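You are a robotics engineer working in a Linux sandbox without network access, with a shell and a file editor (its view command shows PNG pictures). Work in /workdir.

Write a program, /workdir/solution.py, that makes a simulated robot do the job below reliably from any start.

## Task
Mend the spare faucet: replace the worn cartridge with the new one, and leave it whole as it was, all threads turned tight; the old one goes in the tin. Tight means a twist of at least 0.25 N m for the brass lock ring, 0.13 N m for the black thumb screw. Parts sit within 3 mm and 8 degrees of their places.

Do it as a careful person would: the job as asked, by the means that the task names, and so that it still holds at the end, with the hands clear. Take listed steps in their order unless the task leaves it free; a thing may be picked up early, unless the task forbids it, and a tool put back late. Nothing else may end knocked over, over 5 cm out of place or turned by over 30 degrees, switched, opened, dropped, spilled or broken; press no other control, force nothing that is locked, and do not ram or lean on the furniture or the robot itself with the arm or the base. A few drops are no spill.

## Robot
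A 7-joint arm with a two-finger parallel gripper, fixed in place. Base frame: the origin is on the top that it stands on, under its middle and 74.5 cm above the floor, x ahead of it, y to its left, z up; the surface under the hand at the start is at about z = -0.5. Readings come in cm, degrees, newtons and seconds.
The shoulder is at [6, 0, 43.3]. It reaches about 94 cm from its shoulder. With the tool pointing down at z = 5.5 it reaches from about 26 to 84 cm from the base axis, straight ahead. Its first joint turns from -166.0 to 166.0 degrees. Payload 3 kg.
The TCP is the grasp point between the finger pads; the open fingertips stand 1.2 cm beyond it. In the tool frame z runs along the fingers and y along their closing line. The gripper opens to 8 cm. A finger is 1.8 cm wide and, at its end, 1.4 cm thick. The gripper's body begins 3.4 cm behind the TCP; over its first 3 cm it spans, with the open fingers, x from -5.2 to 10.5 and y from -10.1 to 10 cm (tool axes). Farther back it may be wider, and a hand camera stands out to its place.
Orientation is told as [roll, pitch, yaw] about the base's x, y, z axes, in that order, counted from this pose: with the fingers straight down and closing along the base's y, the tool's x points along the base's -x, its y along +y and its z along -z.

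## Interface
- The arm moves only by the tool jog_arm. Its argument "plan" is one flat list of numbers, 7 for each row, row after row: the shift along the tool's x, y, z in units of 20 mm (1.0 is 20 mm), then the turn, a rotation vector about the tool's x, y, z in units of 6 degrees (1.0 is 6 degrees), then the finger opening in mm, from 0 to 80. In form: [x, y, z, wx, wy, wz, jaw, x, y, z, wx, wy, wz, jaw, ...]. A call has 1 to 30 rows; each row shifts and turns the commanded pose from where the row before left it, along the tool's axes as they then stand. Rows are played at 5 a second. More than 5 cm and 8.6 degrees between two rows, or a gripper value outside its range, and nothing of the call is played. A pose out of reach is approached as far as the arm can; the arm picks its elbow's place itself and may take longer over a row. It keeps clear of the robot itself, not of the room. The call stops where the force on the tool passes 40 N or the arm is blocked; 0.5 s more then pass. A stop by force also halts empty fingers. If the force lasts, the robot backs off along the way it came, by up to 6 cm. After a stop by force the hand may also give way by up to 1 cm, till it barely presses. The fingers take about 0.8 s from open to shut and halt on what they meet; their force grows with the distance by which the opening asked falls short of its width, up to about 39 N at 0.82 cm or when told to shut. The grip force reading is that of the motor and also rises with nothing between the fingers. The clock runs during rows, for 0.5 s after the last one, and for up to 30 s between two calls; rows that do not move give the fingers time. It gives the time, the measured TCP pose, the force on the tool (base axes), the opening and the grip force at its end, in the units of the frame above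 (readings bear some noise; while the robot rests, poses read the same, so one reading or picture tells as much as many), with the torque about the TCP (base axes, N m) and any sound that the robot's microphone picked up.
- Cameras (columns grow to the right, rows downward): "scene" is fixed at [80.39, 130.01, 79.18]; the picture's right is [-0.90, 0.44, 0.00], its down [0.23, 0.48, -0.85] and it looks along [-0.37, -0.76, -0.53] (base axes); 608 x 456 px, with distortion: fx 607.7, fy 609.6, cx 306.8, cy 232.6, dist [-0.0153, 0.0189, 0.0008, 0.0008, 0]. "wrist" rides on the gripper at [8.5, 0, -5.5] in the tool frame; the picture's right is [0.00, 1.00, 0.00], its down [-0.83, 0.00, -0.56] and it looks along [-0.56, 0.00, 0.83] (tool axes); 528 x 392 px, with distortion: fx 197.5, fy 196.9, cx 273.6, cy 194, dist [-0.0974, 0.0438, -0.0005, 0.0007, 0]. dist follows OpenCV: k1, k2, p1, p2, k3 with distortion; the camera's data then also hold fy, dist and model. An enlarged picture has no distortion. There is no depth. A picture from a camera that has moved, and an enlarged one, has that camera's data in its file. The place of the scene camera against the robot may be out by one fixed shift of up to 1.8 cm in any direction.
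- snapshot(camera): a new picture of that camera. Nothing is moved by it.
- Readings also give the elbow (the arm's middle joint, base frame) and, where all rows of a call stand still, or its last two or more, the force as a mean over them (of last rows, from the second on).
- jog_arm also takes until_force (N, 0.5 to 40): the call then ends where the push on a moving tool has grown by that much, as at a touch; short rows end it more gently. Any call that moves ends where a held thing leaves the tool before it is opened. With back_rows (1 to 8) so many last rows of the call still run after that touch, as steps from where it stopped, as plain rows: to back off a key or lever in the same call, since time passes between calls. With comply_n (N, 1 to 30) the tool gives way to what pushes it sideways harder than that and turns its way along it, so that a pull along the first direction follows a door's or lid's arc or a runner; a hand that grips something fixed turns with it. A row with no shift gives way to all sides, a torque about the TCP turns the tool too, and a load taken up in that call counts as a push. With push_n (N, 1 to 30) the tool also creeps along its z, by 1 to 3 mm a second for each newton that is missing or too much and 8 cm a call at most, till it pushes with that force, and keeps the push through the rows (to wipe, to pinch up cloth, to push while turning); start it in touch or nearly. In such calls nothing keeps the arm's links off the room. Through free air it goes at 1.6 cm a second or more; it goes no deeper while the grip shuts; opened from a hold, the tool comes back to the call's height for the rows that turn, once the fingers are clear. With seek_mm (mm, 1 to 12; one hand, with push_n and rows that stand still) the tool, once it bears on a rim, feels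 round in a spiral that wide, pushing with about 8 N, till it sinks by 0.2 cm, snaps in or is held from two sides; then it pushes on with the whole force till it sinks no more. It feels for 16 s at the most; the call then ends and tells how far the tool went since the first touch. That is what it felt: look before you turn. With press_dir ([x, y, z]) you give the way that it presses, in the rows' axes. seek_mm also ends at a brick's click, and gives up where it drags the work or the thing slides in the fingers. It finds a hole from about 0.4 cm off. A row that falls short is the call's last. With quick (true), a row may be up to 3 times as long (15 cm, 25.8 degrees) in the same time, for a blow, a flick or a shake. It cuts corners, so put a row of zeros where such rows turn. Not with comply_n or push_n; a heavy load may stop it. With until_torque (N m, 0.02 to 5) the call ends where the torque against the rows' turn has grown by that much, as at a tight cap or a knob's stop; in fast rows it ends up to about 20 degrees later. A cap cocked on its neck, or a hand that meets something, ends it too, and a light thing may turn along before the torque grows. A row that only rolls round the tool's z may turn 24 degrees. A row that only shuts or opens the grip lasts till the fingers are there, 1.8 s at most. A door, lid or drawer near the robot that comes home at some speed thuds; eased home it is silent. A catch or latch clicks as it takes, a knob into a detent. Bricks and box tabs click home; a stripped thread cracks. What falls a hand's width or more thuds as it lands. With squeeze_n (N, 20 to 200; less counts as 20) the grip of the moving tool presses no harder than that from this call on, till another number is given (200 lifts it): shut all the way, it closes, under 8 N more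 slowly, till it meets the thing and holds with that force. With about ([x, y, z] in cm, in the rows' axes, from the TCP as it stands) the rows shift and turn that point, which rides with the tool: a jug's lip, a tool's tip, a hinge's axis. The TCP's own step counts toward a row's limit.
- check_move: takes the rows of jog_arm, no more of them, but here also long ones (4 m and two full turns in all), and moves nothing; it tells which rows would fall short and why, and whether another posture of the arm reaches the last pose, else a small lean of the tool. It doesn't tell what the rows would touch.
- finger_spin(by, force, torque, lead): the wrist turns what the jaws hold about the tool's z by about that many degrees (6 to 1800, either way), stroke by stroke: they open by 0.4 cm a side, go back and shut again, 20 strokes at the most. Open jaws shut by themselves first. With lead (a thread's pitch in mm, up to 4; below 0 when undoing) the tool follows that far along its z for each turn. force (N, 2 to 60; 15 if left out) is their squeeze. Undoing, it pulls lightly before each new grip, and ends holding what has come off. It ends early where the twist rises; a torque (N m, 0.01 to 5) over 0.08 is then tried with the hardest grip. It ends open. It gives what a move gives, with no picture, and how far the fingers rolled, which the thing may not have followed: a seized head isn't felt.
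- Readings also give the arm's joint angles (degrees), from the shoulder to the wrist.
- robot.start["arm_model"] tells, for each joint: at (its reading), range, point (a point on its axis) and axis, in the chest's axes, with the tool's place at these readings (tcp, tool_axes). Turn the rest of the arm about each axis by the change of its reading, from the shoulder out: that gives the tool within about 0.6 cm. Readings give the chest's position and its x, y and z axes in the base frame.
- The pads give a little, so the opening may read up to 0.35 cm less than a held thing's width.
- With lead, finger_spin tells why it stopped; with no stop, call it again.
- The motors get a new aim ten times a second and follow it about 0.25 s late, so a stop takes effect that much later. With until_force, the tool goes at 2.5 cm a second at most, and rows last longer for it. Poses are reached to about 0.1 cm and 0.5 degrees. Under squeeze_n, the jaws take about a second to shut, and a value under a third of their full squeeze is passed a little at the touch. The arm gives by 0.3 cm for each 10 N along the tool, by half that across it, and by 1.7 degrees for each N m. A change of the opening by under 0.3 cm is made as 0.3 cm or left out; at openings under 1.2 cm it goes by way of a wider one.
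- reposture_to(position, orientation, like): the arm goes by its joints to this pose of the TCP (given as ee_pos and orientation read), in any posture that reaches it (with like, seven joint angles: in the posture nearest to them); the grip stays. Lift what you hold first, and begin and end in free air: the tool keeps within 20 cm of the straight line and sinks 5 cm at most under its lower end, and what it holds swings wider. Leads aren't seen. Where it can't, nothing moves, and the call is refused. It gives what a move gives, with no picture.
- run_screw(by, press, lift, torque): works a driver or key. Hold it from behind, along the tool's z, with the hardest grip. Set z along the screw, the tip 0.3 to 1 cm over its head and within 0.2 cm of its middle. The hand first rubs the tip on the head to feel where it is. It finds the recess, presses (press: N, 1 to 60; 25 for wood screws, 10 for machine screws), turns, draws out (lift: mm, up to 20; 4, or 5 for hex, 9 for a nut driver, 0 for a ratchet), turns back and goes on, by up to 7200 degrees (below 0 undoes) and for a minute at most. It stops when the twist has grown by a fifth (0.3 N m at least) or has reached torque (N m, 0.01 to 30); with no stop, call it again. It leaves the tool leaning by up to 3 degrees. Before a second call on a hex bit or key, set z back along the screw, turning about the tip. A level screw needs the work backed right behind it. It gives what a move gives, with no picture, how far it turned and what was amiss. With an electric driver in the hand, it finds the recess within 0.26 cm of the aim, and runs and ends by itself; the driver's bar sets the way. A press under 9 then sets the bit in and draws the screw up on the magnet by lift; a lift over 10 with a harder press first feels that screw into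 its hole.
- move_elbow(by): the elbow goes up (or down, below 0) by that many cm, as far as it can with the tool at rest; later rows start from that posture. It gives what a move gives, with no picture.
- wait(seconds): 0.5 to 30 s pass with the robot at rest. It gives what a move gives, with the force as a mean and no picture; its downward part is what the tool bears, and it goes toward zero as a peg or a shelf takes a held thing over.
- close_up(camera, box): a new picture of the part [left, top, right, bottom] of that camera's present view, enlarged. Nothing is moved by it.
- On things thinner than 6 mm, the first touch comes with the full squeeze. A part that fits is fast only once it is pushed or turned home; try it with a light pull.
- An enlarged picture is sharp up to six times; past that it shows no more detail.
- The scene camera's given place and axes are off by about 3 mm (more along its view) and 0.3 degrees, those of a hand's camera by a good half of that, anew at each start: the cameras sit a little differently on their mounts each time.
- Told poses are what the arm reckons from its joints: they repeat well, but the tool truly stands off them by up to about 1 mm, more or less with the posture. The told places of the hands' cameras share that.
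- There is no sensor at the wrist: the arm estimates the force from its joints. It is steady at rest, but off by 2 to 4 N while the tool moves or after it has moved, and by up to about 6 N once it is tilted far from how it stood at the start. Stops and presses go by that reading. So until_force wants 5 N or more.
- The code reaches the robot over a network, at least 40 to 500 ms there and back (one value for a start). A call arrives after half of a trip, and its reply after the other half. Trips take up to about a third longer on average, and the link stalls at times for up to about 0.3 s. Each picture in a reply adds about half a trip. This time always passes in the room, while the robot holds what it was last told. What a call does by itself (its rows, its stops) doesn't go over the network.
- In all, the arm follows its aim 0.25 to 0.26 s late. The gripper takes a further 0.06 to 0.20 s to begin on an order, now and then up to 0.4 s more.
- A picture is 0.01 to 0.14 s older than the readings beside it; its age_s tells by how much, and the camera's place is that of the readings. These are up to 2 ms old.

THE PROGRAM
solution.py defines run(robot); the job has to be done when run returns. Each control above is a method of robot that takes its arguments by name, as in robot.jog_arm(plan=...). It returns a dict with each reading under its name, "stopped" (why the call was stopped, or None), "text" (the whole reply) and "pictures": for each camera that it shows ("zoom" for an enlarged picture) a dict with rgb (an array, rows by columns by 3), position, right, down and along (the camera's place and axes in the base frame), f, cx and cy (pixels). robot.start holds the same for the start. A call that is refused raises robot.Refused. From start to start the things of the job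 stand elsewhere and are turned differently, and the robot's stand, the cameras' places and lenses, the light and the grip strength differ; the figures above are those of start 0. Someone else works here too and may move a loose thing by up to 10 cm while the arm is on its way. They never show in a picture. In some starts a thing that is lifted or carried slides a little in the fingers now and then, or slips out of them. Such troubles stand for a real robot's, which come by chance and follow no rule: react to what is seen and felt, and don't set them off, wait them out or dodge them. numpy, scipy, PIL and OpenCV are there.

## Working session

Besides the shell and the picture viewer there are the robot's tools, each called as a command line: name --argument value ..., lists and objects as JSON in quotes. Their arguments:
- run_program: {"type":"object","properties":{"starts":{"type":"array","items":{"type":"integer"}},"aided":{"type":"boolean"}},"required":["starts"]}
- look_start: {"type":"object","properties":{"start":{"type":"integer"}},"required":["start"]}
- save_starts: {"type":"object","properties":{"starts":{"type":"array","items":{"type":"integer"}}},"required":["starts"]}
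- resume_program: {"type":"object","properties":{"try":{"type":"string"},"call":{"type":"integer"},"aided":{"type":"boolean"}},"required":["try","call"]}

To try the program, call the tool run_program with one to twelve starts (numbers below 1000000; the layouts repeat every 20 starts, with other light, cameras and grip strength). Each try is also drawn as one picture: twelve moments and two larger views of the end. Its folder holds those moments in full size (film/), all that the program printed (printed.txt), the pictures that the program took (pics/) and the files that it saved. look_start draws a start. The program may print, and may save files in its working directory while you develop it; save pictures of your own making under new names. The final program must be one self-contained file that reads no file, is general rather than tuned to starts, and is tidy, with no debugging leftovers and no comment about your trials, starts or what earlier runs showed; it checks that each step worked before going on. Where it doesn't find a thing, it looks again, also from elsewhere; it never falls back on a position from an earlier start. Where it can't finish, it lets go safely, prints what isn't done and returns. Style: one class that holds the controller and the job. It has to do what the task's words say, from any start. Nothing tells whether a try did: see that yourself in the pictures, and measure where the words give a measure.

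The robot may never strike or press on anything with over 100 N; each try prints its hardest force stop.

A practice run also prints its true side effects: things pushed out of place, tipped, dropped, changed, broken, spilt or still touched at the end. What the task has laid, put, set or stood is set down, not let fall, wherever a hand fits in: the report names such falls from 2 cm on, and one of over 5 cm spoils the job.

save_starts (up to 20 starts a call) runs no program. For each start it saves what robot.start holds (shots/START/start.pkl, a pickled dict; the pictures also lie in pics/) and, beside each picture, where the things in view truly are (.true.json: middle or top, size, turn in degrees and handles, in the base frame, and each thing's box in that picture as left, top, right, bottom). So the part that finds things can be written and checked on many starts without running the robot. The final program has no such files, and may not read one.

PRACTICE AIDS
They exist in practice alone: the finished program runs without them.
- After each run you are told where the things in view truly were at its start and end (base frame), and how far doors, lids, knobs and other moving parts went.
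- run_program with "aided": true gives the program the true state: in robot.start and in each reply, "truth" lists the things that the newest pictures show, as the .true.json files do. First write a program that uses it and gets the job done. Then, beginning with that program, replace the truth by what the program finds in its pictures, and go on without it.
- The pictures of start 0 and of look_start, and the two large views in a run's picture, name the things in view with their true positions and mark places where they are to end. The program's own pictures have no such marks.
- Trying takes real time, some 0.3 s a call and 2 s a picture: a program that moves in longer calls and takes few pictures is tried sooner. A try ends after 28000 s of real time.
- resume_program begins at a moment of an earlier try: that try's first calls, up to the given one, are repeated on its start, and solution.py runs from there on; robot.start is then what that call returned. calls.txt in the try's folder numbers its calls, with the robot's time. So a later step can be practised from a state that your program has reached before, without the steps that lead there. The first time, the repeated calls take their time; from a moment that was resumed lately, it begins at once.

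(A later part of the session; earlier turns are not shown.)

View /tmp/ends.png

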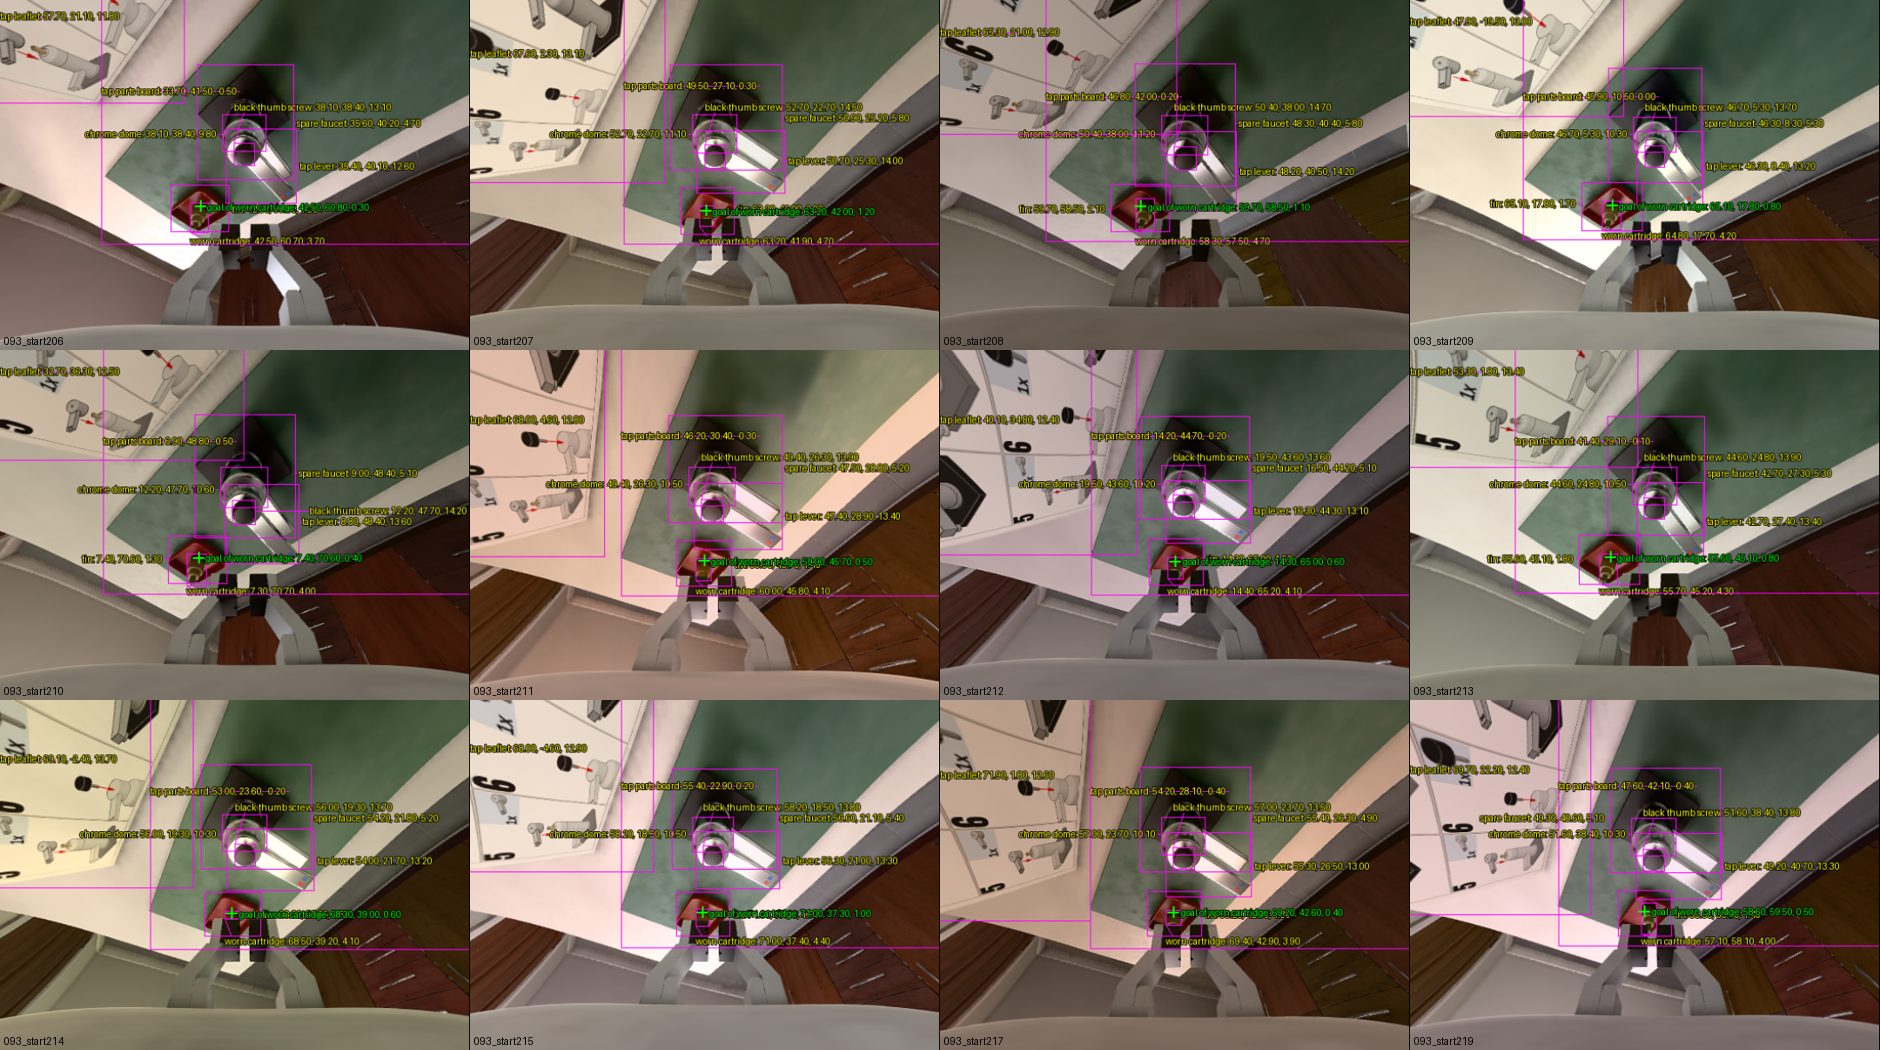

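View /tmp/o.png

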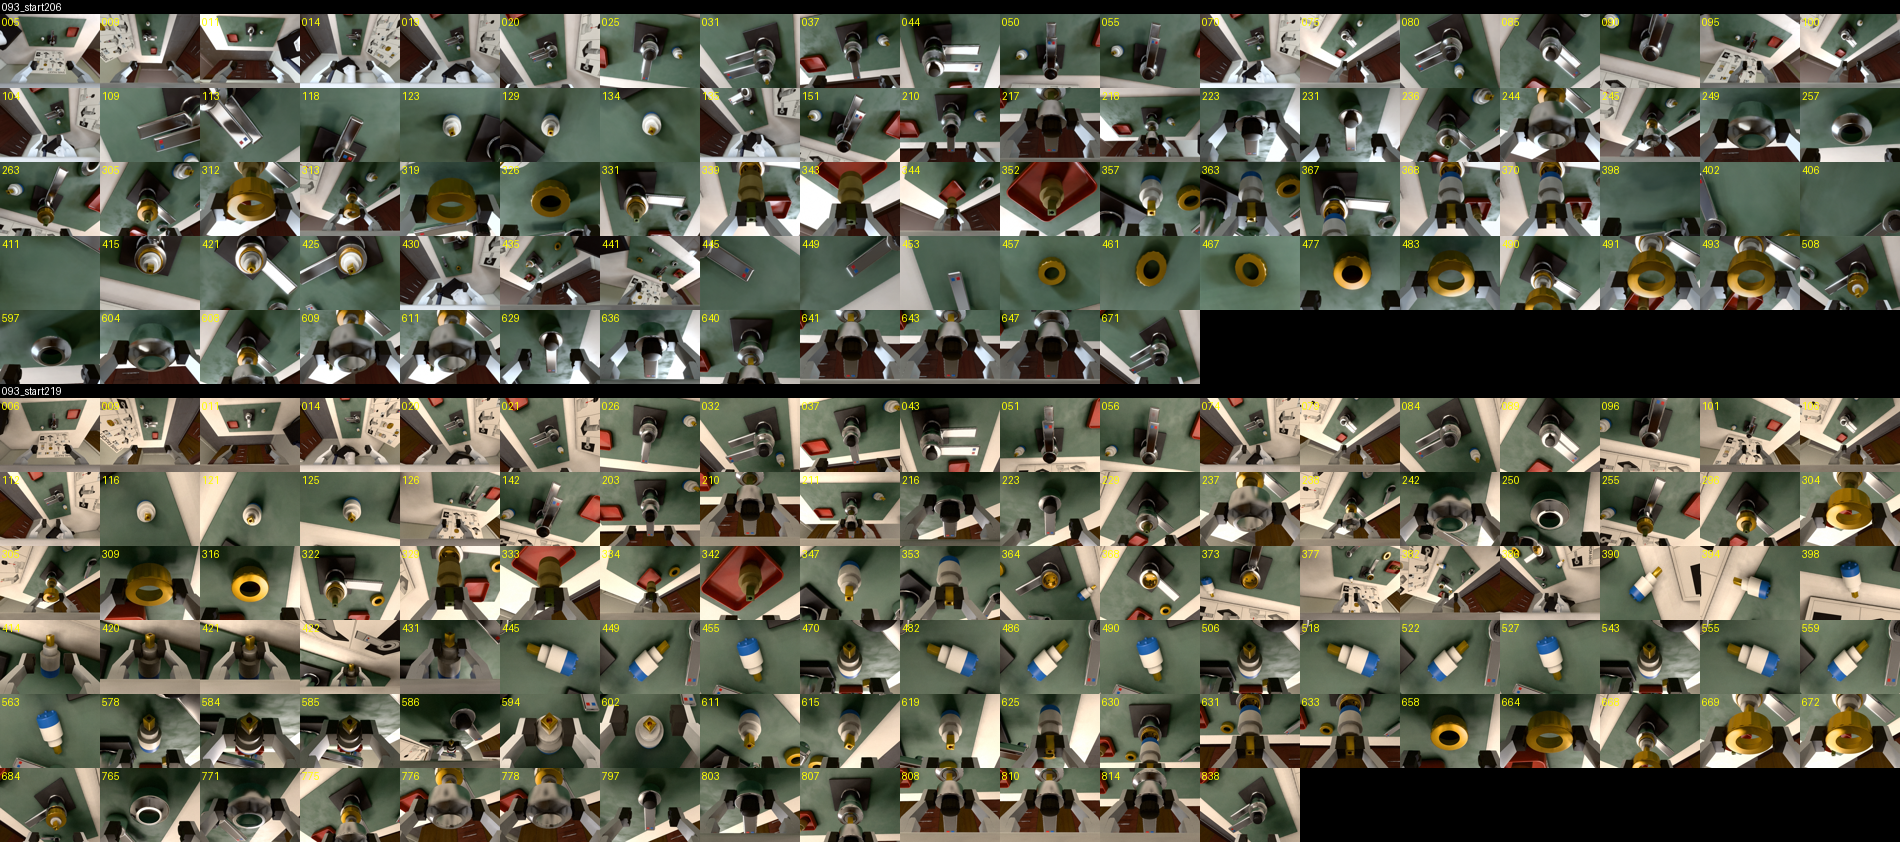

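```bash
cd /workdir && cmp solution.py runs/093_start219/solution.py && echo "same as tested"; grep -nE "open\(|truth|pickle|imwrite|print\(" solution.py; awk 'length>120' solution.py | wc -l
```

```text
same as tested
1421:        print(f'Not done ({setback}): ' + '; '.join(step[0] for step in steps) if steps else 'The faucet is mended.')
0
```

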